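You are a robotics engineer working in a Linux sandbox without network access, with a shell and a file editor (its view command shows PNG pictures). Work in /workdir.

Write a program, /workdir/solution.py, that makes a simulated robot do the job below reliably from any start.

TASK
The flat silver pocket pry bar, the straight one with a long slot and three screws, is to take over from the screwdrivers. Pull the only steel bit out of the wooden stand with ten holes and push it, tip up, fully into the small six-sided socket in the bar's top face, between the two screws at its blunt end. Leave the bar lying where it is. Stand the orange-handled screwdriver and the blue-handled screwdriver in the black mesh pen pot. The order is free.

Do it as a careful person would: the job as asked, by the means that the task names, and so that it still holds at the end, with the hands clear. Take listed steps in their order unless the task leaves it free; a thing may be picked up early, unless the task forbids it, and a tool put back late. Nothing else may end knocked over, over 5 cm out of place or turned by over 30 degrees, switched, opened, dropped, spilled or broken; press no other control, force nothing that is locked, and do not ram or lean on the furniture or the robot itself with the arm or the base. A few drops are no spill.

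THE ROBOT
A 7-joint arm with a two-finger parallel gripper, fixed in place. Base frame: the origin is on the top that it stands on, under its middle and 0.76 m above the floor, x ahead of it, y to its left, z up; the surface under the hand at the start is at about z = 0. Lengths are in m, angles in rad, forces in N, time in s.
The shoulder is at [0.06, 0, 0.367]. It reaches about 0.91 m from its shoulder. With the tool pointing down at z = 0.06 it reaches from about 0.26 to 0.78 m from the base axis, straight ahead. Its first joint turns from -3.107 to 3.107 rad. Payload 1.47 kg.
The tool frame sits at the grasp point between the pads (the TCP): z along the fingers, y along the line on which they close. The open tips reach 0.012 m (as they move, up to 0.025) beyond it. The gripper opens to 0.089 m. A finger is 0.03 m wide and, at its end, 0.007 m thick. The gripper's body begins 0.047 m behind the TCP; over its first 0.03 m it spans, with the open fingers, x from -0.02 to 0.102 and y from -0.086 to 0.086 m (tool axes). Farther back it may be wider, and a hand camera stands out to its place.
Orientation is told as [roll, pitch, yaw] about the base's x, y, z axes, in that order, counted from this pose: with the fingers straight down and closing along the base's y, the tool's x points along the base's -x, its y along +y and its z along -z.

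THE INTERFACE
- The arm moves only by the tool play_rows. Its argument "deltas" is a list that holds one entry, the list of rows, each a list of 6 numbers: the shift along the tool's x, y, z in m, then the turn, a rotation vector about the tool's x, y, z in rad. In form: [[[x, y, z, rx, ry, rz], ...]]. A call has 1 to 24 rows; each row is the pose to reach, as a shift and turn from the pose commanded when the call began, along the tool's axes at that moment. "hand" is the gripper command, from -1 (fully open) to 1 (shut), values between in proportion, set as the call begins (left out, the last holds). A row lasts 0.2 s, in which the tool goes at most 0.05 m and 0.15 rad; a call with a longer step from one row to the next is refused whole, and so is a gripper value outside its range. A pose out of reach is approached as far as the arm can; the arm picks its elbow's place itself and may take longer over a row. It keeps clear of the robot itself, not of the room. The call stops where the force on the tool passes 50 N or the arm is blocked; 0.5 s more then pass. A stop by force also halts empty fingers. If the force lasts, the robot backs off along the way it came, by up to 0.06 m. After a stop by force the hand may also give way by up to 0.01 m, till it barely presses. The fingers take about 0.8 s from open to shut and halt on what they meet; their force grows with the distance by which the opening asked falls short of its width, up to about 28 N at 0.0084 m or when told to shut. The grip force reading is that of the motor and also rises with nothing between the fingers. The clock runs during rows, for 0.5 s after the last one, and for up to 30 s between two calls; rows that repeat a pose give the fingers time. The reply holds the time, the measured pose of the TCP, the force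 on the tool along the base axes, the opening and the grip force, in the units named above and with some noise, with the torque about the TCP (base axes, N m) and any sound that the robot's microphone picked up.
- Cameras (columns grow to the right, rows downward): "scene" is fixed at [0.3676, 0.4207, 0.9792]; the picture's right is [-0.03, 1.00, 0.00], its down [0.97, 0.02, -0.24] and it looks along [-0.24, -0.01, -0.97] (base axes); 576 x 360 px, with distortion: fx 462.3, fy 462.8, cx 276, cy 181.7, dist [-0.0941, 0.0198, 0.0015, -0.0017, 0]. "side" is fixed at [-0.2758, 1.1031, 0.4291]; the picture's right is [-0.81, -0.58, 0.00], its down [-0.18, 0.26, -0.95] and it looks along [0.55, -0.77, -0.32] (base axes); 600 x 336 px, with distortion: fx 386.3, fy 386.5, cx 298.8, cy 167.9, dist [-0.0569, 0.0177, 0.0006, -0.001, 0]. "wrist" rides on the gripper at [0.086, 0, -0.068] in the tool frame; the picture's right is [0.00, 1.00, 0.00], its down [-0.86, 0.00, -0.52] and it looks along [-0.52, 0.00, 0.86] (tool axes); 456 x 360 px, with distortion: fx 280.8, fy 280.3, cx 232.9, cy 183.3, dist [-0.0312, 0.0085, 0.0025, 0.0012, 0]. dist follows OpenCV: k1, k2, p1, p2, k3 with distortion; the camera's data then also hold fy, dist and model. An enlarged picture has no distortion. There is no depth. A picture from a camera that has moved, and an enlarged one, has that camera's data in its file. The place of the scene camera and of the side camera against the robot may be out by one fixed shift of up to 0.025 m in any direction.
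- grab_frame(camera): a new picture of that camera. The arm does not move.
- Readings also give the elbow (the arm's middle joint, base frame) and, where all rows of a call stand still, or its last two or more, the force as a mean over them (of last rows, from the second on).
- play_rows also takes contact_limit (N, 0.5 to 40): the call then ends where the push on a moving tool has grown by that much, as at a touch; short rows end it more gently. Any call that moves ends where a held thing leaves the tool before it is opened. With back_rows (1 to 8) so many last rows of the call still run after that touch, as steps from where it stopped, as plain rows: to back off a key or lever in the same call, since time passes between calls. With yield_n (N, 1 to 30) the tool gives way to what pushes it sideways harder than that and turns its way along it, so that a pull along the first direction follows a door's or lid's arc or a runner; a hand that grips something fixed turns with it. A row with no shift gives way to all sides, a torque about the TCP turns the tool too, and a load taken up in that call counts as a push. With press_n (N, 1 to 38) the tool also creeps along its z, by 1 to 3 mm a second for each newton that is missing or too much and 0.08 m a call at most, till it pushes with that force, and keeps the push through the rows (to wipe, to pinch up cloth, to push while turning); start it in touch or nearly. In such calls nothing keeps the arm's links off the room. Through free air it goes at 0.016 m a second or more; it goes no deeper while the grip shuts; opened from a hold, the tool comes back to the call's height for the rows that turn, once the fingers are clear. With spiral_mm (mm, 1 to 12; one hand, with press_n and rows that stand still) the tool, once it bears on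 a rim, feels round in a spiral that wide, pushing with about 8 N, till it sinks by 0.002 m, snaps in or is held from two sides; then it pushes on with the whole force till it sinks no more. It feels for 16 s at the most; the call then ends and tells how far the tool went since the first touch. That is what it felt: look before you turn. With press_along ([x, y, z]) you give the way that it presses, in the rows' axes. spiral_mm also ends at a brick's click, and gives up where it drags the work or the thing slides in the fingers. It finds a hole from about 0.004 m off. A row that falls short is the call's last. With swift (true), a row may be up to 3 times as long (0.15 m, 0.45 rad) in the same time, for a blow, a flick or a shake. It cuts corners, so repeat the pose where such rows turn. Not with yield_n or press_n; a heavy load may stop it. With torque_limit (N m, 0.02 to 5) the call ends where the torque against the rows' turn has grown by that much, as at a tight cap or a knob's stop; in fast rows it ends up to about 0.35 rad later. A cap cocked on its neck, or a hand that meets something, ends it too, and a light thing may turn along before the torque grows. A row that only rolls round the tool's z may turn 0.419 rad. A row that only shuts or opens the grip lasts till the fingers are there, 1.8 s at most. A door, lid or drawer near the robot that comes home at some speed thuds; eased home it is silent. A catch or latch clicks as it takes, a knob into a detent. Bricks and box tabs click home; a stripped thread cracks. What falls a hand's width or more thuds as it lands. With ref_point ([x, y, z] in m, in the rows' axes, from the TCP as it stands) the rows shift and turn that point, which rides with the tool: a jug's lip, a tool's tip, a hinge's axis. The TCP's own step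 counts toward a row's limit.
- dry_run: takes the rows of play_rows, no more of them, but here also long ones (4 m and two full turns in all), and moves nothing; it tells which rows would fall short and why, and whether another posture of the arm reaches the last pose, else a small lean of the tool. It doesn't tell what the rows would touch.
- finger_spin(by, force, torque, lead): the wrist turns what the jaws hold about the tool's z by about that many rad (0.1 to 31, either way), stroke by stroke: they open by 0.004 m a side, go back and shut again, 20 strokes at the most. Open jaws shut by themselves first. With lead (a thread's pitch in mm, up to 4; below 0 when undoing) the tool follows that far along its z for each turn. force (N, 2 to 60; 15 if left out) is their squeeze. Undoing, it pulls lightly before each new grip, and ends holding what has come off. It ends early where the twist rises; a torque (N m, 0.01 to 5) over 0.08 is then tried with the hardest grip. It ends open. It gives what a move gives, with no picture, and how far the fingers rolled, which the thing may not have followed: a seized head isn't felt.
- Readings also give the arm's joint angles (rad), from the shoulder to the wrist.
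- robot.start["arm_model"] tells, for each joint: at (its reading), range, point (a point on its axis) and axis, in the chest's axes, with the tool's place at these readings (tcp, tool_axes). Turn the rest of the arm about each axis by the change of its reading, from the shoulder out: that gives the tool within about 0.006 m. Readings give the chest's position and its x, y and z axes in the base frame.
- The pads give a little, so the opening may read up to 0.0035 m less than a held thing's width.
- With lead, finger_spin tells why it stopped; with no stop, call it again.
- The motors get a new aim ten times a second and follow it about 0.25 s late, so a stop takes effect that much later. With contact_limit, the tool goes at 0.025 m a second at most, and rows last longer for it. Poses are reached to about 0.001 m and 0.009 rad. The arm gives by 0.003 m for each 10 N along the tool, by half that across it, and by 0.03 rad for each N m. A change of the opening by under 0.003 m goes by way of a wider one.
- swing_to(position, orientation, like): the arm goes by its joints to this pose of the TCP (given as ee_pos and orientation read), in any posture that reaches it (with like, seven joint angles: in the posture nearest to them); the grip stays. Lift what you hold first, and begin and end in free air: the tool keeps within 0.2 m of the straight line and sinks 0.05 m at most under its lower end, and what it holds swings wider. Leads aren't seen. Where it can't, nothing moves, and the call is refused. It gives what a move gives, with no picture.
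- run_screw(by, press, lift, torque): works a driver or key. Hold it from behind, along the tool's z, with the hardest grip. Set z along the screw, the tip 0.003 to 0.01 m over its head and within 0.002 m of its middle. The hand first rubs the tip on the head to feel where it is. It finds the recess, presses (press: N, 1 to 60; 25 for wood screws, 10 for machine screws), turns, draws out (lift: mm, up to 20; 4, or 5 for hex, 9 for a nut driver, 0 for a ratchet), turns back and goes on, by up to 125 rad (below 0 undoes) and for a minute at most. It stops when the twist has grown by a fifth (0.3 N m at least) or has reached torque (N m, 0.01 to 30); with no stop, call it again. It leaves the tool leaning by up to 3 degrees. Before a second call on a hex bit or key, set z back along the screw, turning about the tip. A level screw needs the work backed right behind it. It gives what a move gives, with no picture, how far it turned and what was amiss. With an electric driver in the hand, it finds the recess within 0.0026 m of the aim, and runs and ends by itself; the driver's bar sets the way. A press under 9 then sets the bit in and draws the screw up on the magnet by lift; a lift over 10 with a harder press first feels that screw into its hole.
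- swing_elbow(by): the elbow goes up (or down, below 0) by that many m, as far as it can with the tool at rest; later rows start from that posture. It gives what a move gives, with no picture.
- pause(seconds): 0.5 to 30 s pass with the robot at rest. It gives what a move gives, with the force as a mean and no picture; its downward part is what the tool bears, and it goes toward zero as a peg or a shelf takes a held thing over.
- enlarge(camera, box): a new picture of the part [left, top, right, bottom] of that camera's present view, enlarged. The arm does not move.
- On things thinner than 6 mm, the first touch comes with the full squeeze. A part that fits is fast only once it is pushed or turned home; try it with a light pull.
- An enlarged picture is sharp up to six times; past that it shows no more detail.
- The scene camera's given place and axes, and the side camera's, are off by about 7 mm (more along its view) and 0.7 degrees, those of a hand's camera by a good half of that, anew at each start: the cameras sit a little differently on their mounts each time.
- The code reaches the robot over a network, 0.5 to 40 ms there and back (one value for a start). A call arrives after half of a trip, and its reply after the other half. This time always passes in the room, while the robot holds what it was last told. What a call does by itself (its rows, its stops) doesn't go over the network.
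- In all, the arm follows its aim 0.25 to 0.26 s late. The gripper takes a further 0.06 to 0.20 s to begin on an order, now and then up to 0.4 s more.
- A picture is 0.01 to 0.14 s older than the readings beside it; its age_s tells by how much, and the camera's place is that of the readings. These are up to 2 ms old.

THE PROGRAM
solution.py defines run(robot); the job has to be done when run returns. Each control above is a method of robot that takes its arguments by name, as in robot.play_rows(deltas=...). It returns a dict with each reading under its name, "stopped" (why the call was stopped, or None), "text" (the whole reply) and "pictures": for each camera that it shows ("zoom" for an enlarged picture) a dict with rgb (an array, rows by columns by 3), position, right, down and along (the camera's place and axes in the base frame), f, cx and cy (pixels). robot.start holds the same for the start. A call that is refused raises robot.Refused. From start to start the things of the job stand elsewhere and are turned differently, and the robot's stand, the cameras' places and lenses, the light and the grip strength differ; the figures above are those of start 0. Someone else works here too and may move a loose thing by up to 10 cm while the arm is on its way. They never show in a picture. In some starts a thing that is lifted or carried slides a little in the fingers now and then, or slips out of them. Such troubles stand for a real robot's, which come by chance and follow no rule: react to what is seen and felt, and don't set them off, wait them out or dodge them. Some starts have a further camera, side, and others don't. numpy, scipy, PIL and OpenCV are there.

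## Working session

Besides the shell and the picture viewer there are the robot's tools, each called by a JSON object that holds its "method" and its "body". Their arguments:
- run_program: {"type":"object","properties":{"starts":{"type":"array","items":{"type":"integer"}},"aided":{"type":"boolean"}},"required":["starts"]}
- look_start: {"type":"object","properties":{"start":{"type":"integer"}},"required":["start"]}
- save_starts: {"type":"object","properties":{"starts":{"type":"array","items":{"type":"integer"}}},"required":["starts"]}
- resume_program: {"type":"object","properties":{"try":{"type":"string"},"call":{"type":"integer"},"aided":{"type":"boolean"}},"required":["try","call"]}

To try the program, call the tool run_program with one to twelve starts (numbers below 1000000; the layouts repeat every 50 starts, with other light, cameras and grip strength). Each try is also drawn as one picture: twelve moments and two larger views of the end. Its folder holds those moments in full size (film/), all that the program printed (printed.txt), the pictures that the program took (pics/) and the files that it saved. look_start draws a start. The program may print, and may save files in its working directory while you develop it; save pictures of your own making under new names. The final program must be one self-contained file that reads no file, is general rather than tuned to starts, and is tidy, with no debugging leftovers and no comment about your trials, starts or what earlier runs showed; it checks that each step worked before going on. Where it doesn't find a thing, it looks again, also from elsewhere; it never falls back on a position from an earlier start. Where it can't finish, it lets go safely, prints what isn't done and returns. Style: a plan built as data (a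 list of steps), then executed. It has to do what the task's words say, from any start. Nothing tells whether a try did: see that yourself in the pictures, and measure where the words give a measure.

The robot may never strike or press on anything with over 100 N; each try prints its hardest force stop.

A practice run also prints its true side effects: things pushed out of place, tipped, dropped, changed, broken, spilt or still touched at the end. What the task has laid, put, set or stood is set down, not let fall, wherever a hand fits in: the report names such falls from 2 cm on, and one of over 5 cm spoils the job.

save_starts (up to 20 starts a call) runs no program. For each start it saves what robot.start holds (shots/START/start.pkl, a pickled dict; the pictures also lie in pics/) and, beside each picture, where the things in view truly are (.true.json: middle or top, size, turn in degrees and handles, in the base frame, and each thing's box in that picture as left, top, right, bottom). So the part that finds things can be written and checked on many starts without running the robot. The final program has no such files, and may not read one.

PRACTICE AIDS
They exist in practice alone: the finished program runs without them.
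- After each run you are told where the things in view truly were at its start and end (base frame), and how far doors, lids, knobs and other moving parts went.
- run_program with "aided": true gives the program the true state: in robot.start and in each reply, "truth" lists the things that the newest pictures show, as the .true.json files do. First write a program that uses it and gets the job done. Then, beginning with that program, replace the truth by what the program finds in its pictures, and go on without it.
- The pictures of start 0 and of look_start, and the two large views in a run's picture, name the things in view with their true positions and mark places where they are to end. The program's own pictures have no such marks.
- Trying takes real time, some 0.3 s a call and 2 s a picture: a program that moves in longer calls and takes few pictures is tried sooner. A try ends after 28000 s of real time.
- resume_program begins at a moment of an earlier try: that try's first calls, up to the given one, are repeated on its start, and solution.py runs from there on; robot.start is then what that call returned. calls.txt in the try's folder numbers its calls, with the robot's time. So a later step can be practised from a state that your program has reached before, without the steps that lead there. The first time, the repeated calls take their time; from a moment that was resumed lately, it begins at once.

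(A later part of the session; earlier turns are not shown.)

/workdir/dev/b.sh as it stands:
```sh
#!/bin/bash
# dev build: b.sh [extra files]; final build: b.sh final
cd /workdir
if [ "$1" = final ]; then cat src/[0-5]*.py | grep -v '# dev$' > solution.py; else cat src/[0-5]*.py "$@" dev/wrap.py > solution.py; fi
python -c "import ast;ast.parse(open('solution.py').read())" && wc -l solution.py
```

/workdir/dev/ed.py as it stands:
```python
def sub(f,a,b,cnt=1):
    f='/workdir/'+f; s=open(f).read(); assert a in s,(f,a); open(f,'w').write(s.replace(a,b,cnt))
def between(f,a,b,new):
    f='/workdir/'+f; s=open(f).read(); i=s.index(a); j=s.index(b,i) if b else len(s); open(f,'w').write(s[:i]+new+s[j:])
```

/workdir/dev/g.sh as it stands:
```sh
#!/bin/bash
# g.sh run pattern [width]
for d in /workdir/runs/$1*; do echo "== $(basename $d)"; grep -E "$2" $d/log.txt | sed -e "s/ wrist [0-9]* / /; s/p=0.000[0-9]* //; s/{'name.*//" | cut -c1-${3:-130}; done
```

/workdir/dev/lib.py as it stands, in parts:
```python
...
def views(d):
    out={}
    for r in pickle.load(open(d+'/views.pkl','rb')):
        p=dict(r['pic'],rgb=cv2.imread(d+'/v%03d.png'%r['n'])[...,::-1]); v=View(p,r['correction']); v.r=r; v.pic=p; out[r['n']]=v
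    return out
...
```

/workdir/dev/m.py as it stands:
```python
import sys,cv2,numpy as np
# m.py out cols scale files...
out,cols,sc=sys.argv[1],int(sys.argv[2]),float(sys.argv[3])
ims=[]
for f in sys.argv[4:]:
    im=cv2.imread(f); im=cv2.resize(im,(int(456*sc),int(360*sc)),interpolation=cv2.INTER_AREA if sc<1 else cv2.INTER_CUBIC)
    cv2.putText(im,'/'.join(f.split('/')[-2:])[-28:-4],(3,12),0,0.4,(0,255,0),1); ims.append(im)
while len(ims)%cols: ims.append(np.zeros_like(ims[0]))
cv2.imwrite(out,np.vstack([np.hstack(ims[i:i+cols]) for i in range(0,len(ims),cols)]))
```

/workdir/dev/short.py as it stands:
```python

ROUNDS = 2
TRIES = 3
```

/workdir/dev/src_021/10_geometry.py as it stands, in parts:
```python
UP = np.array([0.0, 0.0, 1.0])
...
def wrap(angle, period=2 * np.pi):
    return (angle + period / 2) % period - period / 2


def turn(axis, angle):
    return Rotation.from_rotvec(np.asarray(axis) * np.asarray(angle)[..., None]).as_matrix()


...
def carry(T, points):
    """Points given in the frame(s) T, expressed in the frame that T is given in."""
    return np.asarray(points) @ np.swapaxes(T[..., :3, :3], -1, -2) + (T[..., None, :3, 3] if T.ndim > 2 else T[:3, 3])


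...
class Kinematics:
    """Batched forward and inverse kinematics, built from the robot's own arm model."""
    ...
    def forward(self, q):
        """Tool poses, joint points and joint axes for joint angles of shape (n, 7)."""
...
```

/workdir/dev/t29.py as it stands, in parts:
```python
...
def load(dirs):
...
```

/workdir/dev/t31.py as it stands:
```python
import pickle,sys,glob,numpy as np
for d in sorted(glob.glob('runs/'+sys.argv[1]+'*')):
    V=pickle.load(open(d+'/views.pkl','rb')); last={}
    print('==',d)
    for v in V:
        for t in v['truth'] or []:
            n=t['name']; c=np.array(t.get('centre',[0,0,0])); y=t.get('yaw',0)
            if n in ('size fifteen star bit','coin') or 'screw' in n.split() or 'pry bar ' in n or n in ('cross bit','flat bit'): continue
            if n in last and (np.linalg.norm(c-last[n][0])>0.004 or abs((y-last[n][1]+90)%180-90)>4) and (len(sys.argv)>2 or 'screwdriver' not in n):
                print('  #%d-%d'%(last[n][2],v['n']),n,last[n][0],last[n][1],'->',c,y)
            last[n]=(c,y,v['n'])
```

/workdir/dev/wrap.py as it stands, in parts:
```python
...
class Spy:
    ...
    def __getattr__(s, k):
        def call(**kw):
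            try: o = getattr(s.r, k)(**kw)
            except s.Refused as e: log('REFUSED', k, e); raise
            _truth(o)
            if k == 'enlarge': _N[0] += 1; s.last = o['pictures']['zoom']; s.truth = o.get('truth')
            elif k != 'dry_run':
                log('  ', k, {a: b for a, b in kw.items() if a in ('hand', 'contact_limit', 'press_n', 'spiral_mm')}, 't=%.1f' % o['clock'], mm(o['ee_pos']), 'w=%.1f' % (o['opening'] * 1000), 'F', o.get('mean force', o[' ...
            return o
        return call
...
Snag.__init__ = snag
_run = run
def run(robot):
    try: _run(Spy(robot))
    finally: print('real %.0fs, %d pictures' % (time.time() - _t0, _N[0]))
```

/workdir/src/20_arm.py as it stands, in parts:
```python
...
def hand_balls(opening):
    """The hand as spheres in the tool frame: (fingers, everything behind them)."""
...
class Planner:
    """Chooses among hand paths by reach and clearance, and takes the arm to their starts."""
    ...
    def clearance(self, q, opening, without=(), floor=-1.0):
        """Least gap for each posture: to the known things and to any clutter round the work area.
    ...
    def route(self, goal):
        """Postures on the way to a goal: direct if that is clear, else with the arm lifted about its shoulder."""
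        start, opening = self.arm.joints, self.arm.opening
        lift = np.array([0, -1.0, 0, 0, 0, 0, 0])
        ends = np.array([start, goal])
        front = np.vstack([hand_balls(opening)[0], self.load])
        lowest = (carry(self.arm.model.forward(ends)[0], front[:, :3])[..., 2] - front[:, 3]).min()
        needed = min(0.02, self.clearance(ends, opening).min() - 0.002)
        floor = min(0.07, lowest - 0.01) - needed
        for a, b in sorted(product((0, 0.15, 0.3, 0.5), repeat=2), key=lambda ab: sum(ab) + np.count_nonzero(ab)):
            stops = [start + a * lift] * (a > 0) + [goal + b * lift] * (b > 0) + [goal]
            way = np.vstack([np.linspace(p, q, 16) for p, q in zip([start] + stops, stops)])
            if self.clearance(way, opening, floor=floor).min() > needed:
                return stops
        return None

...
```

View /tmp/a.png

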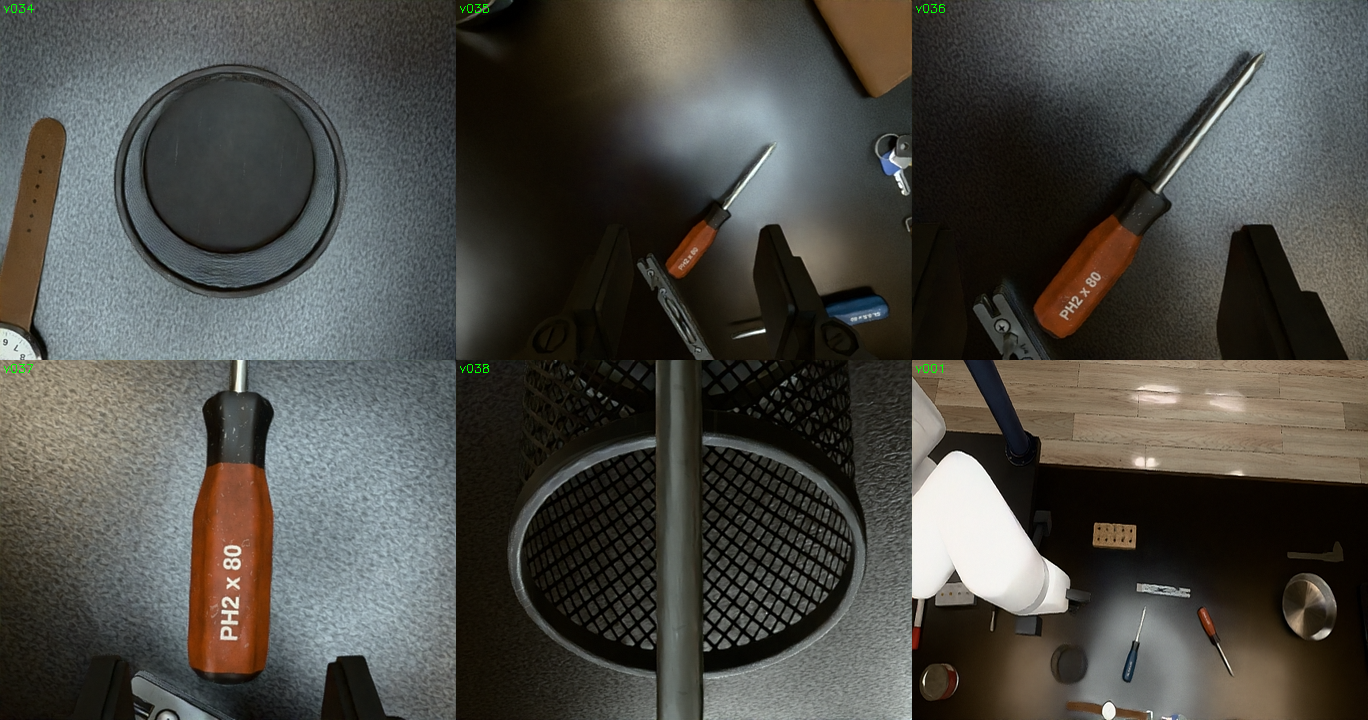

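```bash
cd /workdir; cat > dev/t32.py <<'E'
import pickle,glob,numpy as np
seen={}
for d in sorted(glob.glob('runs/03[34]*')):
    V=pickle.load(open(d+'/views.pkl','rb'))
    for v in V[:8]:
        for t in v['truth'] or []:
            seen.setdefault(t['name'],(t.get('size'),t.get('foot_top_z'),set()))[2].add(d[-2:])
for k,v in seen.items(): print(k,v[0],v[1],len(v[2]))
E
python dev/t32.py; python dev/t31.py 033
```

```text
size fifteen star bit [0.025, 0.007, 0.006] [0.01, 0.035] 16
pry bar side socket [0.007, 0.007] None 16
cross screwdriver [0.172, 0.026, 0.023] [0.0, 0.023] 16
pen pot [0.08, 0.08, 0.098] [0.0, 0.098] 16
flat screwdriver [0.172, 0.026, 0.023] [0.0, 0.023] 16
bit stand [0.128, 0.056, 0.019] [0.0, 0.019] 16
wristwatch [0.235, 0.04, 0.01] [-0.001, 0.011] 15
cross bit [0.025, 0.007, 0.006] [0.003, 0.009] 16
magnetic bit handle [0.122, 0.026, 0.023] [0.0, 0.023] 10
pocket pry bar [0.156, 0.018, 0.007] [0.0, 0.007] 16
flat bit [0.025, 0.007, 0.006] [0.003, 0.009] 16
tip-end screw [0.007, 0.007, 0.009] [0.003, 0.012] 16
pry bar cover plate [0.132, 0.018, 0.002] [0.007, 0.01] 16
notch screw [0.007, 0.007, 0.009] [0.003, 0.012] 15
socket-end screw [0.007, 0.007, 0.009] [0.003, 0.012] 14
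threadlocker cap [0.021, 0.02, 0.024] [0.055, 0.079] 10
torch [0.167, 0.044, 0.044] [0.0, 0.044] 5
bunch of keys [0.07, 0.064, 0.007] [0.0, 0.007] 5
coin [0.024, 0.024, 0.002] [0.0, 0.002] 3
wallet [0.11, 0.092, 0.018] [0.0, 0.018] 2
threadlocker stick [0.02, 0.02, 0.068] [0.0, 0.068] 9
left cross screw [0.008, 0.008, 0.011] [0.012, 0.023] 1
right cross screw [0.008, 0.008, 0.011] [0.012, 0.023] 1
tin lid [0.07, 0.068, 0.007] [0.054, 0.061] 2
lever-lid tin [0.075, 0.073, 0.058] [0.0, 0.058] 1
crown cap [0.033, 0.033, 0.007] [0.16, 0.167] 1
tumbler [0.08, 0.078, 0.092] [0.0, 0.092] 1
== runs/033_start20
  #46-47 bit stand [0.305 0.331 0.01 ] -135.0 -> [0.304 0.335 0.01 ] -136.0
== runs/033_start21
== runs/033_start22
  #23-24 pocket pry bar [0.125 0.5   0.004] -92.0 -> [0.13  0.501 0.004] -86.0
== runs/033_start23
== runs/033_start24
== runs/033_start30
== runs/033_start33
== runs/033_start34
  #42-43 pocket pry bar [ 0.122 -0.441  0.004] -45.0 -> [ 0.132 -0.435  0.004] -39.0
== runs/033_start5
== runs/033_start6
```

```bash
cd /workdir; ls shots | tr '\n' ' '; ls shots/0 shots/0/pics; cat > dev/t33.py <<'E'
import json,glob,numpy as np,pickle
from scipy.spatial import ConvexHull
def corners(t):
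    s=t['size'];y=np.radians(t.get('yaw',0));R=np.array([[np.cos(y),-np.sin(y)],[np.sin(y),np.cos(y)]])
    return np.array([[a*s[0]/2,b*s[1]/2] for a in(-1,0,1) for b in(-1,0,1)])@R.T+t['centre'][:2]
res={}
for d in glob.glob('shots/*'):
    T={}
    for f in glob.glob(d+'/pics/*.true.json'):
        j=json.load(open(f))
        for t in (j if isinstance(j,list) else j['things']): T[t['name']]=t
    job=['cross screwdriver','flat screwdriver','pen pot','bit stand','pocket pry bar']
    if not all(k in T for k in job): continue
    H=ConvexHull(np.vstack([corners(T[k]) for k in job])).equations
    for k,t in T.items():
        if k in job or not t.get('foot_top_z') or 'centre' not in t or len(t['size'])<3: continue
        o=(corners(t)@H[:,:2].T+H[:,2]).max(1).min()-0.015
        res.setdefault(k,[]).append((o,t['foot_top_z'][1]))
for k,v in sorted(res.items(),key=lambda kv:-kv[1][0][1]):
    v=np.array(v); print('%-28s n=%d top %.3f outside min %.3f max %.3f'%(k,len(v),v[:,1].max(),v[:,0].min(),v[:,0].max()))
E
python dev/t33.py | head -50
```

```text
0 1 10 11 12 13 14 15 16 17 18 19 2 20 21 22 23 24 25 26 27 28 29 3 30 31 32 33 34 4 5 6 7 8 9 shots/0:
pics
start.pkl

shots/0/pics:
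000_scene.json
000_scene.png
000_scene.true.json
000_side.json
000_side.png
000_side.true.json
000_wrist.json
000_wrist.png
000_wrist.true.json
threadlocker cap             n=1 top 0.079 outside min 0.185 max 0.185
threadlocker stick           n=1 top 0.068 outside min 0.186 max 0.186
torch                        n=1 top 0.044 outside min 0.162 max 0.162
size fifteen star bit        n=17 top 0.035 outside min -0.063 max -0.042
magnetic bit handle          n=2 top 0.023 outside min 0.143 max 0.246
left cross screw             n=1 top 0.023 outside min 0.335 max 0.335
right cross screw            n=1 top 0.023 outside min 0.359 max 0.359
tip-end screw                n=3 top 0.012 outside min -0.174 max -0.129
notch screw                  n=1 top 0.012 outside min -0.158 max -0.158
socket-end screw             n=1 top 0.012 outside min -0.134 max -0.134
wristwatch                   n=5 top 0.011 outside min 0.003 max 0.090
pry bar cover plate          n=17 top 0.010 outside min -0.179 max -0.112
cross bit                    n=19 top 0.009 outside min -0.181 max -0.097
flat bit                     n=19 top 0.009 outside min -0.180 max -0.074
bunch of keys                n=3 top 0.007 outside min 0.068 max 0.086
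```

```bash
cd /workdir; cat > dev/t33.py <<'E'
import json,glob,numpy as np,pickle
from scipy.spatial import ConvexHull
def corners(t):
    s=t['size'];y=np.radians(t.get('yaw',0));R=np.array([[np.cos(y),-np.sin(y)],[np.sin(y),np.cos(y)]])
    return np.array([[a*s[0]/2,b*s[1]/2] for a in(-1,0,1) for b in(-1,0,1)])@R.T+t['centre'][:2]
res={}
for d in glob.glob('runs/0[123]*/views.pkl'):
    T={}
    for v in pickle.load(open(d,'rb')):
        for t in v['truth'] or []: T.setdefault(t['name'],t)
    job=['cross screwdriver','flat screwdriver','pen pot','bit stand','pocket pry bar']
    if not all(k in T for k in job): continue
    H=ConvexHull(np.vstack([corners(T[k]) for k in job])).equations
    for k,t in T.items():
        if k in job or not t.get('foot_top_z') or 'centre' not in t or len(t['size'])<3: continue
        o=(corners(t)@H[:,:2].T+H[:,2]).max(1).min()-0.015
        res.setdefault(k,[]).append((o,t['foot_top_z'][1]))
for k,v in sorted(res.items(),key=lambda kv:-kv[1][0][1]):
    v=np.array(v); print('%-28s n=%d top %.3f outside min %.3f max %.3f'%(k,len(v),v[:,1].max(),v[:,0].min(),v[:,0].max()))
E
python dev/t33.py | head -40
```

```text
crown cap                    n=3 top 0.167 outside min 0.386 max 0.537
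soda water bottle            n=3 top 0.165 outside min 0.372 max 0.522
tumbler                      n=9 top 0.092 outside min 0.223 max 0.433
threadlocker cap             n=62 top 0.079 outside min 0.058 max 0.341
threadlocker stick           n=57 top 0.068 outside min 0.059 max 0.342
tin lid                      n=20 top 0.061 outside min 0.204 max 0.360
lever-lid tin                n=10 top 0.058 outside min 0.201 max 0.329
torch                        n=78 top 0.044 outside min 0.092 max 0.226
steel parts dish             n=72 top 0.042 outside min 0.011 max 0.237
size fifteen star bit        n=80 top 0.035 outside min -0.068 max -0.042
magnetic bit handle          n=80 top 0.023 outside min 0.084 max 0.269
left cross screw             n=15 top 0.023 outside min 0.162 max 0.335
right cross screw            n=8 top 0.023 outside min 0.249 max 0.359
left slotted screw           n=2 top 0.023 outside min 0.273 max 0.282
right slotted screw          n=1 top 0.023 outside min 0.297 max 0.297
screw test block             n=19 top 0.020 outside min 0.137 max 0.326
wallet                       n=76 top 0.018 outside min 0.026 max 0.169
kitchen scale                n=1 top 0.018 outside min 0.216 max 0.216
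marker pen                   n=3 top 0.018 outside min 0.252 max 0.358
tip-end screw                n=80 top 0.012 outside min -0.198 max -0.091
notch screw                  n=80 top 0.012 outside min -0.170 max -0.054
socket-end screw             n=80 top 0.012 outside min -0.147 max -0.035
wristwatch                   n=80 top 0.011 outside min 0.003 max 0.145
pry bar cover plate          n=80 top 0.010 outside min -0.196 max -0.112
cross bit                    n=80 top 0.009 outside min -0.200 max -0.096
flat bit                     n=80 top 0.009 outside min -0.180 max -0.074
pencil                       n=2 top 0.008 outside min 0.269 max 0.363
bunch of keys                n=79 top 0.007 outside min 0.003 max 0.126
vernier calliper             n=26 top 0.007 outside min 0.094 max 0.287
coin                         n=46 top 0.002 outside min 0.121 max 0.252
```

```bash
cd /workdir; python - <<'E'
import sys; sys.path.insert(0,'dev')
from ed import *
sub('src/20_arm.py','''        needed = min(0.02, self.clearance(ends, opening).min() - 0.002)
        floor = min(0.07, lowest - 0.01) - needed
''','''        needed, over_clutter = (min(0.02, self.clearance(ends, opening, floor=floor).min() - 0.002) for floor in (-1.0, None))
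        limits = [(min(0.07, lowest - 0.01) - needed, needed), (None, over_clutter)]
''')
sub('src/20_arm.py','''            if self.clearance(way, opening, floor=floor).min() > needed:
''','''            if all(self.clearance(way, opening, floor=floor).min() > gap for floor, gap in limits):
''')
sub('dev/wrap.py','''            elif k != 'dry_run':
''','''            elif k != 'dry_run':
                _PATH.append((_N[0], k, o['joint angles'], o['opening'], _PL[0].load.copy()))
''')
sub('dev/wrap.py','''_run = run
''','''_PATH = []; _PL = []
_pinit = Planner.__init__
def pinit(self, *a): _pinit(self, *a); _PL.append(self)
Planner.__init__ = pinit
_run = run
''')
sub('dev/wrap.py','''    finally: print(''','''    finally: pickle.dump((_PATH, {k: v for k, v in robot.start.items() if k != 'pictures'}), open('path.pkl', 'wb')); print(''')
E
cat > dev/t34.py <<'E'
import sys,glob,pickle,numpy as np
src=''.join(open(f).read() for f in sorted(glob.glob('src/[0-2]*.py')))
exec(src)
for d in sorted(glob.glob('runs/'+sys.argv[1]+'*')):
    P,start=pickle.load(open(d+'/path.pkl','rb')); K=Kinematics(start); T={}
    for v in pickle.load(open(d+'/views.pkl','rb')):
        for t in v['truth'] or []: T.setdefault(t['name'],t)
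    C={k:t for k,t in T.items() if t.get('foot_top_z') and len(t['size'])==3 and 'centre' in t and not any(w in k for w in ('pry','screwdriver','pen pot','bit stand','star bit','cross bit','flat bit','-end screw','notch'))}
    best={}
    for a,b in zip(P,P[1:]):
        q=np.linspace(a[2],b[2],12); TT=K.forward(q)[0]; f,body=hand_balls(b[3]); B=np.vstack([f,body,b[4]])
        c=carry(TT,B[:,:3])
        for k,t in C.items():
            l=(c-[*t['centre'][:2],np.mean(t['foot_top_z'])])@turn(UP,np.radians(t.get('yaw',0)))
            g=np.linalg.norm(np.maximum(np.abs(l)-[t['size'][0]/2,t['size'][1]/2,np.ptp(t['foot_top_z'])/2],0),axis=-1)-B[:,3]
            i=g.min(0).argmin()
            if g.min()<best.get(k,(9,))[0]: best[k]=(g.min(),b[0],b[1],'finger' if i<len(f) else 'body' if i<len(f)+len(body) else 'load')
    print(d[5:],*['| %s %.0f #%d %s %s'%(k,v[0]*1000,*v[1:]) for k,v in sorted(best.items(),key=lambda kv:kv[1][0]) if v[0]<0.035])
E
dev/b.sh dev/short.py
```

```text
1536 solution.py
```

{"method": "run_program", "body": {"starts": [29,0,1,3,4,7,8,9,10,12], "aided": true}}

```text
start 29: the program ran to its end; ended at 723 s after 495 calls; force stops 0; side effects: none; picture: runs/035_start29/film.png
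truly, at the start (base frame, m): size fifteen star bit middle [0.052, 0.45, 0.023], turned 0.0 degrees; pry bar side socket top [0.188, 0.653, 0.003], turned -92.0 degrees; cross screwdriver middle [0.294, 0.752, 0.011], turned 33.0 degrees; pen pot middle [0.365, 0.35, 0.049], turned 96.0 degrees; flat screwdriver middle [0.31, 0.526, 0.011], turned 164.0 degrees; threadlocker cap middle [0.535, 0.27, 0.067], turned -80.0 degrees; wristwatch middle [0.455, 0.46, 0.005], turned -93.0 degrees; tip-end screw middle [0.184, 0.551, 0.007], turned -92.0 degrees; threadlocker stick middle [0.535, 0.27, 0.034], turned -80.0 degrees; bit stand middle [0.065, 0.45, 0.01], turned -90.0 degrees; magnetic bit handle middle [0.244, 0.115, 0.011], turned 1.0 degrees; cross bit middle [0.185, 0.576, 0.006], turned -92.0 degrees
truly, at the end (base frame, m): size fifteen star bit middle [0.177, 0.656, 0.015], turned -9.0 degrees; pry bar side socket top [0.177, 0.656, 0.003], turned -78.0 degrees; cross screwdriver middle [0.365, 0.339, 0.078], turned 125.0 degrees; pen pot middle [0.365, 0.351, 0.049], turned 94.0 degrees; flat screwdriver middle [0.38, 0.355, 0.079], turned 143.0 degrees; threadlocker cap middle [0.535, 0.27, 0.067], turned -80.0 degrees; threadlocker stick middle [0.535, 0.27, 0.034], turned -80.0 degrees; wristwatch middle [0.455, 0.46, 0.005], turned -93.0 degrees; torch middle [0.545, 0.47, 0.022], turned -86.0 degrees; magnetic bit handle middle [0.244, 0.115, 0.011], turned 1.0 degrees; cross bit middle [0.192, 0.581, 0.006], turned -78.0 degrees; tin lid middle [0.42, 0.0, 0.057], turned -90.0 degrees; bunch of keys middle [0.475, 0.64, 0.003], turned -60.0 degrees; coin middle [0.56, 0.615, 0.001], turned -90.0 degrees; pocket pry bar middle [0.187, 0.605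, 0.004], turned -78.0 degrees; bit stand middle [0.066, 0.45, 0.01], turned -90.0 degrees
seat the bit in the pry bar's socket: the bit has shifted in the fingers
seat the bit in the pry bar's socket: the upright bit slipped out of the fingers
seat the bit in the pry bar's socket: the bit has shifted in the fingers
stand the blue screwdriver in the pot: the blue slipped out of the fingers
real 750s, 147 pictures

start 0: the program ran to its end; ended at 337 s after 250 calls; force stops 0; side effects: none; picture: runs/035_start0/film.png
truly, at the start (base frame, m): size fifteen star bit middle [0.081, 0.4, 0.023], turned 0.0 degrees; pry bar side socket top [0.217, 0.603, 0.003], turned -92.0 degrees; cross screwdriver middle [0.149, 0.638, 0.011], turned 81.0 degrees; pen pot middle [0.306, 0.411, 0.049], turned 83.0 degrees; flat screwdriver middle [0.318, 0.696, 0.011], turned 60.0 degrees; bit stand middle [0.094, 0.4, 0.01], turned -90.0 degrees; cross bit middle [0.214, 0.526, 0.006], turned -92.0 degrees; pry bar cover plate middle [0.216, 0.562, 0.008], turned -92.0 degrees; pocket pry bar middle [0.215, 0.55, 0.004], turned -92.0 degrees; flat bit middle [0.216, 0.561, 0.006], turned -92.0 degrees
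truly, at the end (base frame, m): size fifteen star bit middle [0.217, 0.604, 0.015], turned -19.0 degrees; pry bar side socket top [0.217, 0.604, 0.003], turned -92.0 degrees; cross screwdriver middle [0.309, 0.401, 0.078], turned 112.0 degrees; pen pot middle [0.307, 0.41, 0.049], turned 83.0 degrees; flat screwdriver middle [0.3, 0.421, 0.079], turned -28.0 degrees; tip-end screw middle [0.214, 0.502, 0.007], turned -92.0 degrees; wristwatch middle [0.484, 0.41, 0.005], turned -93.0 degrees; cross bit middle [0.215, 0.527, 0.006], turned -92.0 degrees; pocket pry bar middle [0.216, 0.551, 0.004], turned -92.0 degrees; pry bar cover plate middle [0.216, 0.563, 0.008], turned -92.0 degrees; flat bit middle [0.216, 0.562, 0.006], turned -92.0 degrees; threadlocker cap middle [0.535, 0.22, 0.067], turned -80.0 degrees; bit stand middle [0.094, 0.4, 0.01], turned -90.0 degrees; torch middle [0.574, 0.42, 0.022], turned -86.0 degrees; threadlocker stick middle [0.535, 0.22, 0.034], turned -80.0 degrees; bunch of keys middle [0.504, 0.59, 0.003], turned -60.0 degrees
stand the orange screwdriver in the pot: the orange slipped out of the fingers
stand the orange screwdriver in the pot: the orange slipped out of the fingers
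real 398s, 77 pictures

start 1: the program ran to its end; ended at 409 s after 295 calls; force stops 0; side effects: none; picture: runs/035_start1/film.png
truly, at the start (base frame, m): pry bar side socket top [0.338, 0.553, 0.003], turned -92.0 degrees; cross screwdriver middle [0.172, 0.51, 0.011], turned 168.0 degrees; pen pot middle [0.387, 0.319, 0.049], turned -141.0 degrees; flat screwdriver middle [0.456, 0.481, 0.011], turned 78.0 degrees; threadlocker cap middle [0.535, 0.17, 0.067], turned -80.0 degrees; threadlocker stick middle [0.535, 0.17, 0.034], turned -80.0 degrees; bit stand middle [0.216, 0.35, 0.01], turned -90.0 degrees; cross bit middle [0.335, 0.476, 0.006], turned -92.0 degrees
truly, at the end (base frame, m): size fifteen star bit middle [0.339, 0.552, 0.015], turned -19.0 degrees; pry bar side socket top [0.339, 0.552, 0.003], turned -91.0 degrees; cross screwdriver middle [0.391, 0.309, 0.077], turned 125.0 degrees; pen pot middle [0.388, 0.318, 0.049], turned -141.0 degrees; flat screwdriver middle [0.38, 0.326, 0.079], turned -27.0 degrees; threadlocker cap middle [0.535, 0.17, 0.067], turned -80.0 degrees; threadlocker stick middle [0.535, 0.17, 0.034], turned -80.0 degrees; tip-end screw middle [0.338, 0.451, 0.007], turned -91.0 degrees; cross bit middle [0.338, 0.476, 0.006], turned -91.0 degrees; bit stand middle [0.216, 0.35, 0.01], turned -90.0 degrees; wristwatch middle [0.606, 0.36, 0.005], turned -93.0 degrees; pocket pry bar middle [0.338, 0.499, 0.004], turned -91.0 degrees; flat bit middle [0.338, 0.51, 0.006], turned -91.0 degrees; pry bar cover plate middle [0.338, 0.511, 0.008], turned -91.0 degrees; torch middle [0.696, 0.37, 0.022], turned -86.0 degrees; bunch of keys middle [0.626, 0.54, 0.003], turned -60.0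 degrees
truly, parts that move: calliper slide slides from 0 (shut) to 100 (open) mm: -0 at the start, -0 to -0 on the way, -0 at the end
seat the bit in the pry bar's socket: the bit has shifted in the fingers
stand the blue screwdriver in the pot: the blue slipped out of the fingers
real 452s, 77 pictures

start 3: the program ran to its end; ended at 437 s after 312 calls; force stops 0; side effects: none; picture: runs/035_start3/film.png
truly, at the start (base frame, m): pry bar side socket top [0.207, 0.553, 0.003], turned -92.0 degrees; cross screwdriver middle [0.141, 0.645, 0.011], turned -76.0 degrees; pen pot middle [0.334, 0.254, 0.049], turned -167.0 degrees; flat screwdriver middle [0.363, 0.432, 0.011], turned 117.0 degrees; threadlocker cap middle [0.535, 0.17, 0.067], turned -80.0 degrees; threadlocker stick middle [0.535, 0.17, 0.034], turned -80.0 degrees; wristwatch middle [0.475, 0.36, 0.005], turned -93.0 degrees; torch middle [0.565, 0.37, 0.022], turned -86.0 degrees
truly, at the end (base frame, m): size fifteen star bit middle [0.207, 0.553, 0.015], turned -19.0 degrees; pry bar side socket top [0.207, 0.553, 0.003], turned -92.0 degrees; cross screwdriver middle [0.33, 0.264, 0.078], turned -30.0 degrees; pen pot middle [0.334, 0.254, 0.049], turned -167.0 degrees; flat screwdriver middle [0.34, 0.244, 0.079], turned 120.0 degrees; threadlocker cap middle [0.535, 0.17, 0.067], turned -80.0 degrees; threadlocker stick middle [0.535, 0.17, 0.034], turned -80.0 degrees; wristwatch middle [0.475, 0.36, 0.005], turned -93.0 degrees; torch middle [0.565, 0.37, 0.022], turned -86.0 degrees; magnetic bit handle middle [0.244, 0.015, 0.011], turned 1.0 degrees; cross bit middle [0.205, 0.477, 0.006], turned -92.0 degrees; bit stand middle [0.085,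 0.35, 0.01], turned -90.0 degrees; pocket pry bar middle [0.205, 0.501, 0.004], turned -92.0 degrees; tin lid middle [0.42, -0.1, 0.057], turned -90.0 degrees; flat bit middle [0.206, 0.512, 0.006], turned -92.0 degrees; pry bar cover plate middle [0.206, 0.513, 0.008], turned -92.0 degrees
truly, parts that move: calliper slide slides from 0 (shut) to 100 (open) mm: -0 at the start, -0 to -0 on the way, -0 at the end; kitchen scale tare button slides from 0 (shut) to 2 (open) mm: -0 at the start, -0 to -0 on the way, -0 at the end
stand the orange screwdriver in the pot: the orange slipped out of the fingers
stand the orange screwdriver in the pot: a swing was stopped: the held thing left the tool; the commanded pose is now the measured one
stand the orange screwdriver in the pot: the fingers did not get the orange
real 456s, 83 pictures

start 4: the program ran to its end; ended at 1129 s after 716 calls; force stops 0; side effects: none; picture: runs/035_start4/film.png
truly, at the start (base frame, m): size fifteen star bit middle [0.111, 0.4, 0.023], turned 0.0 degrees; pry bar side socket top [0.247, 0.603, 0.003], turned -92.0 degrees; cross screwdriver middle [0.194, 0.427, 0.011], turned -92.0 degrees; pen pot middle [0.383, 0.457, 0.049], turned 44.0 degrees; flat screwdriver middle [0.386, 0.681, 0.011], turned -89.0 degrees; bit stand middle [0.124, 0.4, 0.01], turned -90.0 degrees; cross bit middle [0.244, 0.526, 0.006], turned -92.0 degrees; pocket pry bar middle [0.245, 0.55, 0.004], turned -92.0 degrees; pry bar cover plate middle [0.245, 0.562, 0.008], turned -92.0 degrees; flat bit middle [0.245, 0.561, 0.006], turned -92.0 degrees
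truly, at the end (base frame, m): size fifteen star bit middle [0.248, 0.602, 0.015], turned -20.0 degrees; pry bar side socket top [0.248, 0.602, 0.003], turned -93.0 degrees; cross screwdriver middle [0.394, 0.456, 0.077], turned 145.0 degrees; pen pot middle [0.383, 0.458, 0.049], turned 43.0 degrees; flat screwdriver middle [0.376, 0.466, 0.079], turned -63.0 degrees; tip-end screw middle [0.243, 0.501, 0.007], turned -93.0 degrees; cross bit middle [0.244, 0.526, 0.006], turned -93.0 degrees; pry bar cover plate middle [0.246, 0.562, 0.008], turned -93.0 degrees; pocket pry bar middle [0.246, 0.55, 0.004], turned -93.0 degrees; flat bit middle [0.246, 0.561, 0.006], turned -93.0 degrees; wristwatch middle [0.514, 0.41, 0.005], turned -93.0 degrees; bunch of keys middle [0.534, 0.59, 0.003], turned -60.0 degrees; torch middle [0.604, 0.42, 0.022], turned -86.0 degrees; threadlocker cap middle [0.535, 0.22, 0.067], turned -80.0 degrees; bit stand middle [0.124, 0.4, 0.01], turned -90.0 degrees; coin middle [0.619, 0.565, 0.001], turned -90.0 degrees
seat the bit in the pry bar's socket: a swing was stopped: the held thing left the tool; the commanded pose is now the measured one
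seat the bit in the pry bar's socket: the bit is not where it was
seat the bit in the pry bar's socket: the way is not free
stand the blue screwdriver in the pot: a swing was stopped: the held thing left the tool; the commanded pose is now the measured one
stand the blue screwdriver in the pot: the blue slipped out of the fingers
real 1141s, 213 pictures

start 7: the program ran to its end; ended at 320 s after 225 calls; force stops 0; side effects: none; picture: runs/035_start7/film.png
truly, at the start (base frame, m): size fifteen star bit middle [0.011, 0.4, 0.023], turned 0.0 degrees; pry bar side socket top [0.147, 0.603, 0.003], turned -92.0 degrees; cross screwdriver middle [0.048, 0.65, 0.011], turned 0.0 degrees; pen pot middle [0.242, 0.312, 0.049], turned -9.0 degrees; flat screwdriver middle [0.266, 0.687, 0.011], turned 109.0 degrees; tip-end screw middle [0.143, 0.501, 0.007], turned -92.0 degrees; cross bit middle [0.144, 0.526, 0.006], turned -92.0 degrees; pry bar cover plate middle [0.146, 0.562, 0.008], turned -92.0 degrees; pocket pry bar middle [0.145, 0.55, 0.004], turned -92.0 degrees; flat bit middle [0.146, 0.561, 0.006], turned -92.0 degrees; notch screw middle [0.147, 0.586, 0.007], turned -92.0 degrees; socket-end screw middle [0.147, 0.611, 0.007], turned -92.0 degrees; wristwatch middle [0.414, 0.41, 0.005], turned -93.0 degrees; bit stand middle [0.024, 0.4, 0.01], turned -90.0 degrees; bunch of keys middle [0.434, 0.59, 0.003], turned -60.0 degrees; torch middle [0.504, 0.42, 0.022], turned -86.0 degrees
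truly, at the end (base frame, m): size fifteen star bit middle [0.148, 0.603, 0.015], turned -20.0 degrees; pry bar side socket top [0.148, 0.603, 0.003], turned -92.0 degrees; cross screwdriver middle [0.233, 0.308, 0.077], turned 31.0 degrees; pen pot middle [0.242, 0.313, 0.049], turned -9.0 degrees; flat screwdriver middle [0.253, 0.311, 0.078], turned -165.0 degrees; wristwatch middle [0.414, 0.41, 0.005], turned -93.0 degrees; tip-end screw middle [0.144, 0.502, 0.007], turned -92.0 degrees; cross bit middle [0.145, 0.527, 0.006], turned -92.0 degrees; bit stand middle [0.024, 0.4, 0.01], turned -90.0 degrees; threadlocker cap middle [0.535, 0.22, 0.067], turned -80.0 degrees; torch middle [0.504, 0.42, 0.022], turned -86.0 degrees; pocket pry bar middle [0.146, 0.551, 0.004], turned -92.0 degrees; flat bit middle [0.146, 0.562, 0.006], turned -92.0 degrees; pry bar cover plate middle [0.146, 0.563, 0.008], turned -92.0 degrees; magnetic bit handle middle [0.244, 0.065, 0.011], turned 1.0 degrees; threadlocker stick middle [0.535, 0.22, 0.034], turned -80.0 degrees
truly, parts that move: calliper slide slides from 0 (shut) to 100 (open) mm: -0 at the start, -0 to -0 on the way, -0 at the end
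stand the blue screwdriver in the pot: the blue slipped out of the fingers
real 377s, 66 pictures

start 8: the program ran to its end; ended at 392 s after 266 calls; force stops 0; side effects: none; picture: runs/035_start8/film.png
truly, at the start (base frame, m): size fifteen star bit middle [0.023, 0.35, 0.023], turned 0.0 degrees; pry bar side socket top [0.159, 0.553, 0.003], turned -92.0 degrees; cross screwdriver middle [0.199, 0.66, 0.011], turned 146.0 degrees; pen pot middle [0.244, 0.256, 0.049], turned -81.0 degrees; flat screwdriver middle [0.294, 0.452, 0.011], turned -128.0 degrees; bit stand middle [0.036, 0.35, 0.01], turned -90.0 degrees; cross bit middle [0.156, 0.476, 0.006], turned -92.0 degrees; pocket pry bar middle [0.157, 0.5, 0.004], turned -92.0 degrees; pry bar cover plate middle [0.158, 0.512, 0.008], turned -92.0 degrees; flat bit middle [0.158, 0.511, 0.006], turned -92.0 degrees
truly, at the end (base frame, m): pry bar side socket top [0.159, 0.553, 0.003], turned -93.0 degrees; cross screwdriver middle [0.241, 0.246, 0.077], turned 75.0 degrees; pen pot middle [0.242, 0.255, 0.049], turned -80.0 degrees; flat screwdriver middle [0.238, 0.268, 0.079], turned -33.0 degrees; wristwatch middle [0.426, 0.36, 0.005], turned -93.0 degrees; tip-end screw middle [0.154, 0.451, 0.007], turned -93.0 degrees; cross bit middle [0.155, 0.476, 0.006], turned -93.0 degrees; threadlocker cap middle [0.535, 0.17, 0.067], turned -80.0 degrees; bit stand middle [0.036, 0.351, 0.01], turned -90.0 degrees; magnetic bit handle middle [0.244, 0.015, 0.011], turned 1.0 degrees; torch middle [0.516, 0.37, 0.022], turned -86.0 degrees; pocket pry bar middle [0.156, 0.5, 0.004], turned -93.0 degrees; flat bit middle [0.157, 0.511, 0.006], turned -93.0 degrees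; pry bar cover plate middle [0.157, 0.512, 0.008], turned -93.0 degrees; threadlocker stick middle [0.535, 0.17, 0.034], turned -80.0 degrees; bunch of keys middle [0.446, 0.54, 0.003], turned -60.0 degrees
stand the orange screwdriver in the pot: the orange slipped out of the fingers
stand the blue screwdriver in the pot: a swing was stopped: the held thing left the tool; the commanded pose is now the measured one
stand the blue screwdriver in the pot: the way is not free
real 423s, 75 pictures

start 9: the program ran to its end; ended at 358 s after 245 calls; force stops 0; side effects: none; picture: runs/035_start9/film.png
truly, at the start (base frame, m): size fifteen star bit middle [0.234, 0.261, 0.023], turned -45.0 degrees; pry bar side socket top [0.473, 0.308, 0.003], turned -137.0 degrees; cross screwdriver middle [0.636, 0.386, 0.011], turned -149.0 degrees; pen pot middle [0.409, 0.108, 0.049], turned -120.0 degrees; flat screwdriver middle [0.495, 0.233, 0.011], turned 42.0 degrees; bit stand middle [0.243, 0.252, 0.01], turned -135.0 degrees; cross bit middle [0.417, 0.256, 0.006], turned -137.0 degrees; pry bar cover plate middle [0.444, 0.28, 0.008], turned -137.0 degrees; flat bit middle [0.443, 0.28, 0.006], turned -137.0 degrees; pocket pry bar middle [0.435, 0.272, 0.004], turned -137.0 degrees
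truly, at the end (base frame, m): size fifteen star bit middle [0.474, 0.308, 0.015], turned -65.0 degrees; pry bar side socket top [0.474, 0.308, 0.003], turned -137.0 degrees; cross screwdriver middle [0.405, 0.099, 0.077], turned 65.0 degrees; pen pot middle [0.407, 0.108, 0.049], turned -119.0 degrees; flat screwdriver middle [0.414, 0.12, 0.079], turned -83.0 degrees; tip-end screw middle [0.4, 0.239, 0.007], turned -137.0 degrees; cross bit middle [0.418, 0.256, 0.006], turned -137.0 degrees; pocket pry bar middle [0.436, 0.272, 0.004], turned -137.0 degrees; pry bar cover plate middle [0.445, 0.281, 0.008], turned -137.0 degrees; wristwatch middle [0.526, -0.017, 0.005], turned -138.0 degrees; flat bit middle [0.444, 0.28, 0.006], turned -137.0 degrees; notch screw middle [0.463, 0.296, 0.007], turned -137.0 degrees; bit stand middle [0.243, 0.251, 0.01], turned -135.0 degrees; torch middle [0.597, -0.073, 0.022], turned -131.0 degrees; bunch of keys middle [0.667, 0.096, 0.003], turned -105.0 degrees; coin middle [0.71, 0.019, 0.001], turned -135.0 degrees
truly, parts that move: calliper slide slides from 0 (shut) to 100 (open) mm: -0 at the start, -0 to -0 on the way, -0 at the end; kitchen scale tare button slides from 0 (shut) to 2 (open) mm: -0 at the start, -0 to -0 on the way, -0 at the end
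real 381s, 65 pictures

start 10: the program ran to its end; ended at 316 s after 229 calls; force stops 0; side effects: none; picture: runs/035_start10/film.png
truly, at the start (base frame, m): pry bar side socket top [0.164, 0.653, 0.003], turned -92.0 degrees; cross screwdriver middle [0.161, 0.794, 0.011], turned 47.0 degrees; pen pot middle [0.285, 0.446, 0.049], turned 59.0 degrees; flat screwdriver middle [0.316, 0.614, 0.011], turned 83.0 degrees; threadlocker cap middle [0.535, 0.27, 0.067], turned -80.0 degrees; threadlocker stick middle [0.535, 0.27, 0.034], turned -80.0 degrees; wristwatch middle [0.431, 0.46, 0.005], turned -93.0 degrees; torch middle [0.521, 0.47, 0.022], turned -86.0 degrees; magnetic bit handle middle [0.244, 0.115, 0.011], turned 1.0 degrees
truly, at the end (base frame, m): size fifteen star bit middle [0.164, 0.653, 0.015], turned -20.0 degrees; pry bar side socket top [0.164, 0.653, 0.003], turned -92.0 degrees; cross screwdriver middle [0.275, 0.443, 0.077], turned 5.0 degrees; pen pot middle [0.285, 0.446, 0.049], turned 59.0 degrees; flat screwdriver middle [0.296, 0.445, 0.079], turned 155.0 degrees; wristwatch middle [0.431, 0.46, 0.005], turned -93.0 degrees; tip-end screw middle [0.16, 0.551, 0.007], turned -92.0 degrees; cross bit middle [0.161, 0.576, 0.006], turned -92.0 degrees; pocket pry bar middle [0.162, 0.6, 0.004], turned -92.0 degrees; pry bar cover plate middle [0.163, 0.612, 0.008], turned -92.0 degrees; flat bit middle [0.163, 0.611, 0.006], turned -92.0 degrees; torch middle [0.521, 0.47, 0.022], turned -86.0 degrees; notch screw middle [0.165, 0.637, 0.007], turned -92.0 degrees; socket-end screw middle [0.165, 0.661, 0.007], turned -92.0 degrees; bunch of keys middle [0.451, 0.64, 0.003], turned -60.0 degrees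; threadlocker cap middle [0.535, 0.27, 0.067], turned -80.0 degrees
real 379s, 69 pictures

start 12: the program ran to its end; ended at 284 s after 202 calls; force stops 0; side effects: none; picture: runs/035_start12/film.png
truly, at the start (base frame, m): size fifteen star bit middle [0.193, 0.4, 0.023], turned 0.0 degrees; pry bar side socket top [0.329, 0.603, 0.003], turned -92.0 degrees; cross screwdriver middle [0.406, 0.607, 0.011], turned 61.0 degrees; pen pot middle [0.448, 0.437, 0.049], turned -105.0 degrees; flat screwdriver middle [0.205, 0.511, 0.011], turned 170.0 degrees; bit stand middle [0.206, 0.4, 0.01], turned -90.0 degrees; cross bit middle [0.326, 0.526, 0.006], turned -92.0 degrees; pry bar cover plate middle [0.328, 0.562, 0.008], turned -92.0 degrees; pocket pry bar middle [0.327, 0.55, 0.004], turned -92.0 degrees; flat bit middle [0.328, 0.561, 0.006], turned -92.0 degrees
truly, at the end (base frame, m): size fifteen star bit middle [0.329, 0.602, 0.015], turned -19.0 degrees; pry bar side socket top [0.329, 0.602, 0.003], turned -91.0 degrees; cross screwdriver middle [0.436, 0.439, 0.077], turned -27.0 degrees; pen pot middle [0.446, 0.436, 0.049], turned -105.0 degrees; flat screwdriver middle [0.456, 0.444, 0.079], turned 180.0 degrees; threadlocker cap middle [0.535, 0.22, 0.067], turned -80.0 degrees; wristwatch middle [0.596, 0.41, 0.005], turned -93.0 degrees; cross bit middle [0.328, 0.526, 0.006], turned -91.0 degrees; threadlocker stick middle [0.535, 0.22, 0.034], turned -80.0 degrees; pocket pry bar middle [0.328, 0.55, 0.004], turned -91.0 degrees; pry bar cover plate middle [0.328, 0.562, 0.008], turned -91.0 degrees; flat bit middle [0.328, 0.561, 0.006], turned -91.0 degrees; notch screw middle [0.33, 0.586, 0.007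], turned -91.0 degrees; torch middle [0.686, 0.42, 0.022], turned -86.0 degrees; bunch of keys middle [0.616, 0.59, 0.003], turned -60.0 degrees; bit stand middle [0.206, 0.4, 0.01], turned -90.0 degrees
real 333s, 60 pictures
```

```bash
cd /workdir; python dev/t34.py 035; python dev/t31.py 035; dev/g.sh 035_start29 'SNAG|RES [^l]|held bit' 150; dev/g.sh 035_start1 'SNAG|held bit' 150 | head -8
```

```text
035_start0
035_start1
035_start10
035_start12
035_start29
035_start3 | wristwatch 34 #44 play_rows finger
035_start4
035_start7
035_start8
035_start9 | steel parts dish 17 #32 play_rows load
== runs/035_start0
== runs/035_start1
== runs/035_start10
== runs/035_start12
== runs/035_start29
  #83-84 pocket pry bar [0.186 0.6   0.004] -92.0 -> [0.184 0.602 0.004] -87.0
  #133-134 pocket pry bar [0.182 0.604 0.004] -83.0 -> [0.187 0.605 0.004] -78.0
== runs/035_start3
== runs/035_start4
== runs/035_start7
== runs/035_start8
== runs/035_start9
== 035_start29
  78s #8 RES gauge 0.86 [0.0, 0.0, 4.0]
 102s #14 RES calibration [-1.1, -0.2, 3.3, -0.2, -4.2, -5.7] 4 36 0.3
 140s #25 held bit 0.63 0.02 [0.6, -0.1, 9.4] [0.6, -0.1, 34.4] phase -0.3
 146s #26 held bit 0.24 0.02 [0.3, 0.4, 9.4] [0.3, 0.4, 34.4] phase 13.8
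 146s #26 SNAG the bit has shifted in the fingers
 155s #26 RES set down upright bit [0.6, -1.0, 3.3] [-0.8, -0.1, -0.4] [-0.03, 0.03, -0.01]
 172s #29 RES seated 0.22 [1.9, 0.8, 0.0] [0.0, 0.025]
 222s #38 held bit 0.82 0.02 [-1.1, -0.2, 9.6] [-1.1, -0.2, 34.6] phase 0.3
 224s #38 SNAG the upright bit slipped out of the fingers
 433s #82 held bit 0.59 0.02 [0.5, 0.3, 9.1] [0.5, 0.3, 34.1] phase -0.4
 439s #83 held bit 0.27 0.02 [0.6, 0.5, 9.1] [0.6, 0.5, 34.1] phase 14.7
 442s #83 RES touch [-2.4, 0.5, 5.5] cos 0.5
 445s #83 RES glide [1.4, 1.2, 4.6] [-0. -0.  0.] 1
 447s #83 RES glide [2.8, 1.2, 4.6] [-0. -0.  0.] 1
 449s #83 RES glide [5.1, 1.3, 4.6] [-0. -0.  0.] 1
 452s #83 RES glide [5.9, 1.2, 4.4] [ 0.05  0.08 -0.  ] 2
 454s #83 RES glide [5.8, 1.0, 4.5] [ 0.05  0.08 -0.  ] 2
 456s #83 RES glide [6.5, 1.1, 4.8] [ 0.05  0.08 -0.  ] 2
 460s #84 held bit 0.25 0.02 [0.9, 0.1, 9.1] [0.9, 0.1, 34.1] phase 13.7
 465s #84 RES touch [-2.0, 0.5, 5.6] cos 0.5
 468s #84 RES glide [2.7, 2.1, 4.9] [-0. -0.  0.] 1
 470s #84 RES glide [4.1, 1.6, 4.5] [-0. -0.  0.] 1
 472s #84 RES glide [5.0, 1.7, 4.5] [-0. -0.  0.] 1
 474s #84 RES glide [6.0, 1.3, 4.5] [ 0.05  0.09 -0.  ] 2
 476s #84 RES glide [6.4, 1.9, 4.9] [ 0.05  0.09 -0.  ] 2
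 479s #84 RES glide [7.4, 2.0, 5.0] [ 0.05  0.09 -0.  ] 2
 482s #85 held bit 0.22 0.14 [2.2, 1.6, 9.1] [2.2, 1.6, 34.1] phase -4.1
 482s #85 SNAG the bit has shifted in the fingers
 492s #85 RES set down upright bit [1.7, -0.2, 5.7] [0.2, -0.3, 0.6] [-0.01, -0.04, 0.03]
 503s #88 RES seated 0.19 [2.5, -1.6, 0.0] [0.0, 0.025]
 532s #95 RES floor [0.2, 0.6, -1.3] elev 49
 562s #104 SNAG the blue slipped out of the fingers
 592s #111 RES floor [-3.0, 0.5, 19.1] elev 49
 615s #118 RES seated 0.24 [0.5, -2.6, -0.0] [0.0, 0.025]
 669s #132 held bit 0.64 0.02 [0.6, 0.4, 9.7] [0.6, 0.4, 34.7] phase 0.1
 676s #133 held bit 0.53 0.74 [1.1, -0.1, 9.7] [1.4, -0.2, 34.7] phase -0.4
 679s #133 RES touch [-2.9, 0.3, 0.6] cos 0.5
 682s #133 RES glide [1.1, -0.2, -1.6] [-0. -0.  0.] 1
 685s #133 RES glide [2.1, -0.1, -2.6] [ 0.04  0.09 -0.  ] 2
 687s #133 RES glide [2.2, 0.3, -3.9] [ 0.04  0.09 -0.  ] 2
 689s #133 RES glide [2.2, -0.3, -6.5] [ 0.04  0.09 -0.  ] 2
 691s #133 RES glide [2.9, -2.5, -6.5] [-0. -0.  0.] 12
 694s #133 RES glide [0.5, -0.0, -6.6] [-0. -0.  0.] 1
 700s #133 RES pull 1.10 [0.1, 0.4, 3.0]
 714s #136 RES seated 0.81 [-0.2, 0.0, 0.0] [0.003, 0.028]
 725s #139 RES seated 0.78 [-0.2, 0.0, 0.0] [0.003, 0.028]
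== 035_start1
 146s #23 held bit 0.75 0.02 [-0.1, -0.2, 9.3] [-0.1, -0.2, 34.3] phase 0.6
 152s #24 held bit 0.25 0.23 [2.0, 0.1, 9.3] [2.0, 0.1, 34.3] phase -0.7
 152s #24 SNAG the bit has shifted in the fingers
 214s #33 held bit 0.55 0.02 [-1.4, -0.2, 8.6] [-1.4, -0.2, 33.6] phase -1.0
 221s #34 held bit 0.61 0.82 [-1.4, -0.5, 8.6] [-1.0, -0.5, 33.6] phase -0.5
 365s #55 SNAG the blue slipped out of the fingers
== 035_start10
```

```bash
cd /workdir; grep -h "held bit" runs/03[2-5]*/log.txt | awk '{print $5}' | sort -n | uniq -c | awk '{printf "%s:%s ",$2,$1}'; echo; grep -h "RES touch" runs/03[2-5]*/log.txt | sed 's/.*, \(.*\)\] cos.*/\1/' | sort -n | tr '\n' ' '; echo; cd runs/035_start29;  python ../../dev/m.py /tmp/a.png 3 1 v025.png v026.png v083.png v085.png v133.png ../035_start1/v024.png; cd /workdir;  dev/g.sh 035_start4 'SNAG|RES [^lg]|held bit' 150
```

```text
0.14:1 0.22:1 0.24:1 0.25:2 0.27:1 0.31:1 0.35:1 0.40:1 0.41:1 0.42:1 0.43:2 0.44:4 0.45:1 0.47:4 0.48:2 0.50:1 0.52:2 0.53:6 0.54:4 0.55:2 0.56:1 0.57:1 0.59:2 0.60:2 0.61:5 0.62:3 0.63:3 0.64:2 0.65:4 0.66:4 0.67:1 0.68:5 0.70:4 0.71:1 0.72:1 0.73:1 0.75:1 0.76:1 0.82:1 
-0.0 0.1 0.2 0.2 0.2 0.3 0.3 0.4 0.4 0.4 0.4 0.4 0.4 0.4 0.5 0.5 0.5 0.5 0.5 0.5 0.5 0.6 0.6 0.6 0.7 0.7 0.8 0.9 0.9 0.9 1.2 5.5 5.6 
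== 035_start4
 119s #20 RES calibration [1.0, 0.8, -3.2, -3.2, -2.6, -2.9] 4 37 0.5
 150s #29 held bit 0.61 0.02 [0.3, -0.7, 9.2] [0.3, -0.7, 34.2] phase 0.5
 153s #29 SNAG a swing was stopped: the held thing left the tool; the commanded pose is now the measured one
 228s #41 RES set down lying bit [-0.4, 0.2, 0.2] [0.5, 0.0, 1.2] [-0.03, -0.01, -0.01]
 266s #44 RES set down lying bit [-0.6, 0.0, -6.9] [0.0, 0.0, 0.5] [-0.01, 0.01, 0.02]
 292s #46 SNAG the bit is not where it was
 342s #51 SNAG the way is not free
 370s #55 RES set down orange [-0.0, -0.5, 0.1] [0.7, 0.8, -0.1] [-0.01, 0.01, 0.01]
 400s #60 RES floor [0.9, 0.1, -0.8] elev 49
 437s #68 RES set down blue [-0.5, -0.2, 1.9] [-0.4, 0.2, 0.2] [-0.02, 0.03, 0.02]
 455s #71 SNAG a swing was stopped: the held thing left the tool; the commanded pose is now the measured one
 480s #78 SNAG the blue slipped out of the fingers
 514s #85 RES floor [0.0, 0.5, 0.8] elev 49
1036s #194 RES set down lying bit [0.4, 0.6, 0.2] [-0.3, 0.3, 1.2] [0.01, 0.01, 0.03]
1063s #198 held bit 0.47 0.02 [0.9, -0.5, 9.6] [0.9, -0.5, 34.6] phase -0.7
1069s #199 held bit 0.68 0.65 [1.2, -0.4, 9.6] [1.4, -0.3, 34.6] phase -0.9
1074s #199 RES touch [-1.8, -0.4, 0.5] cos 1.0
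1095s #199 RES pull 1.55 [-0.7, 0.5, 1.6]
1107s #202 RES seated 0.78 [-0.1, -0.1, -0.0] [0.003, 0.028]
1117s #205 RES seated 0.75 [-0.1, -0.1, -0.0] [0.003, 0.028]
```

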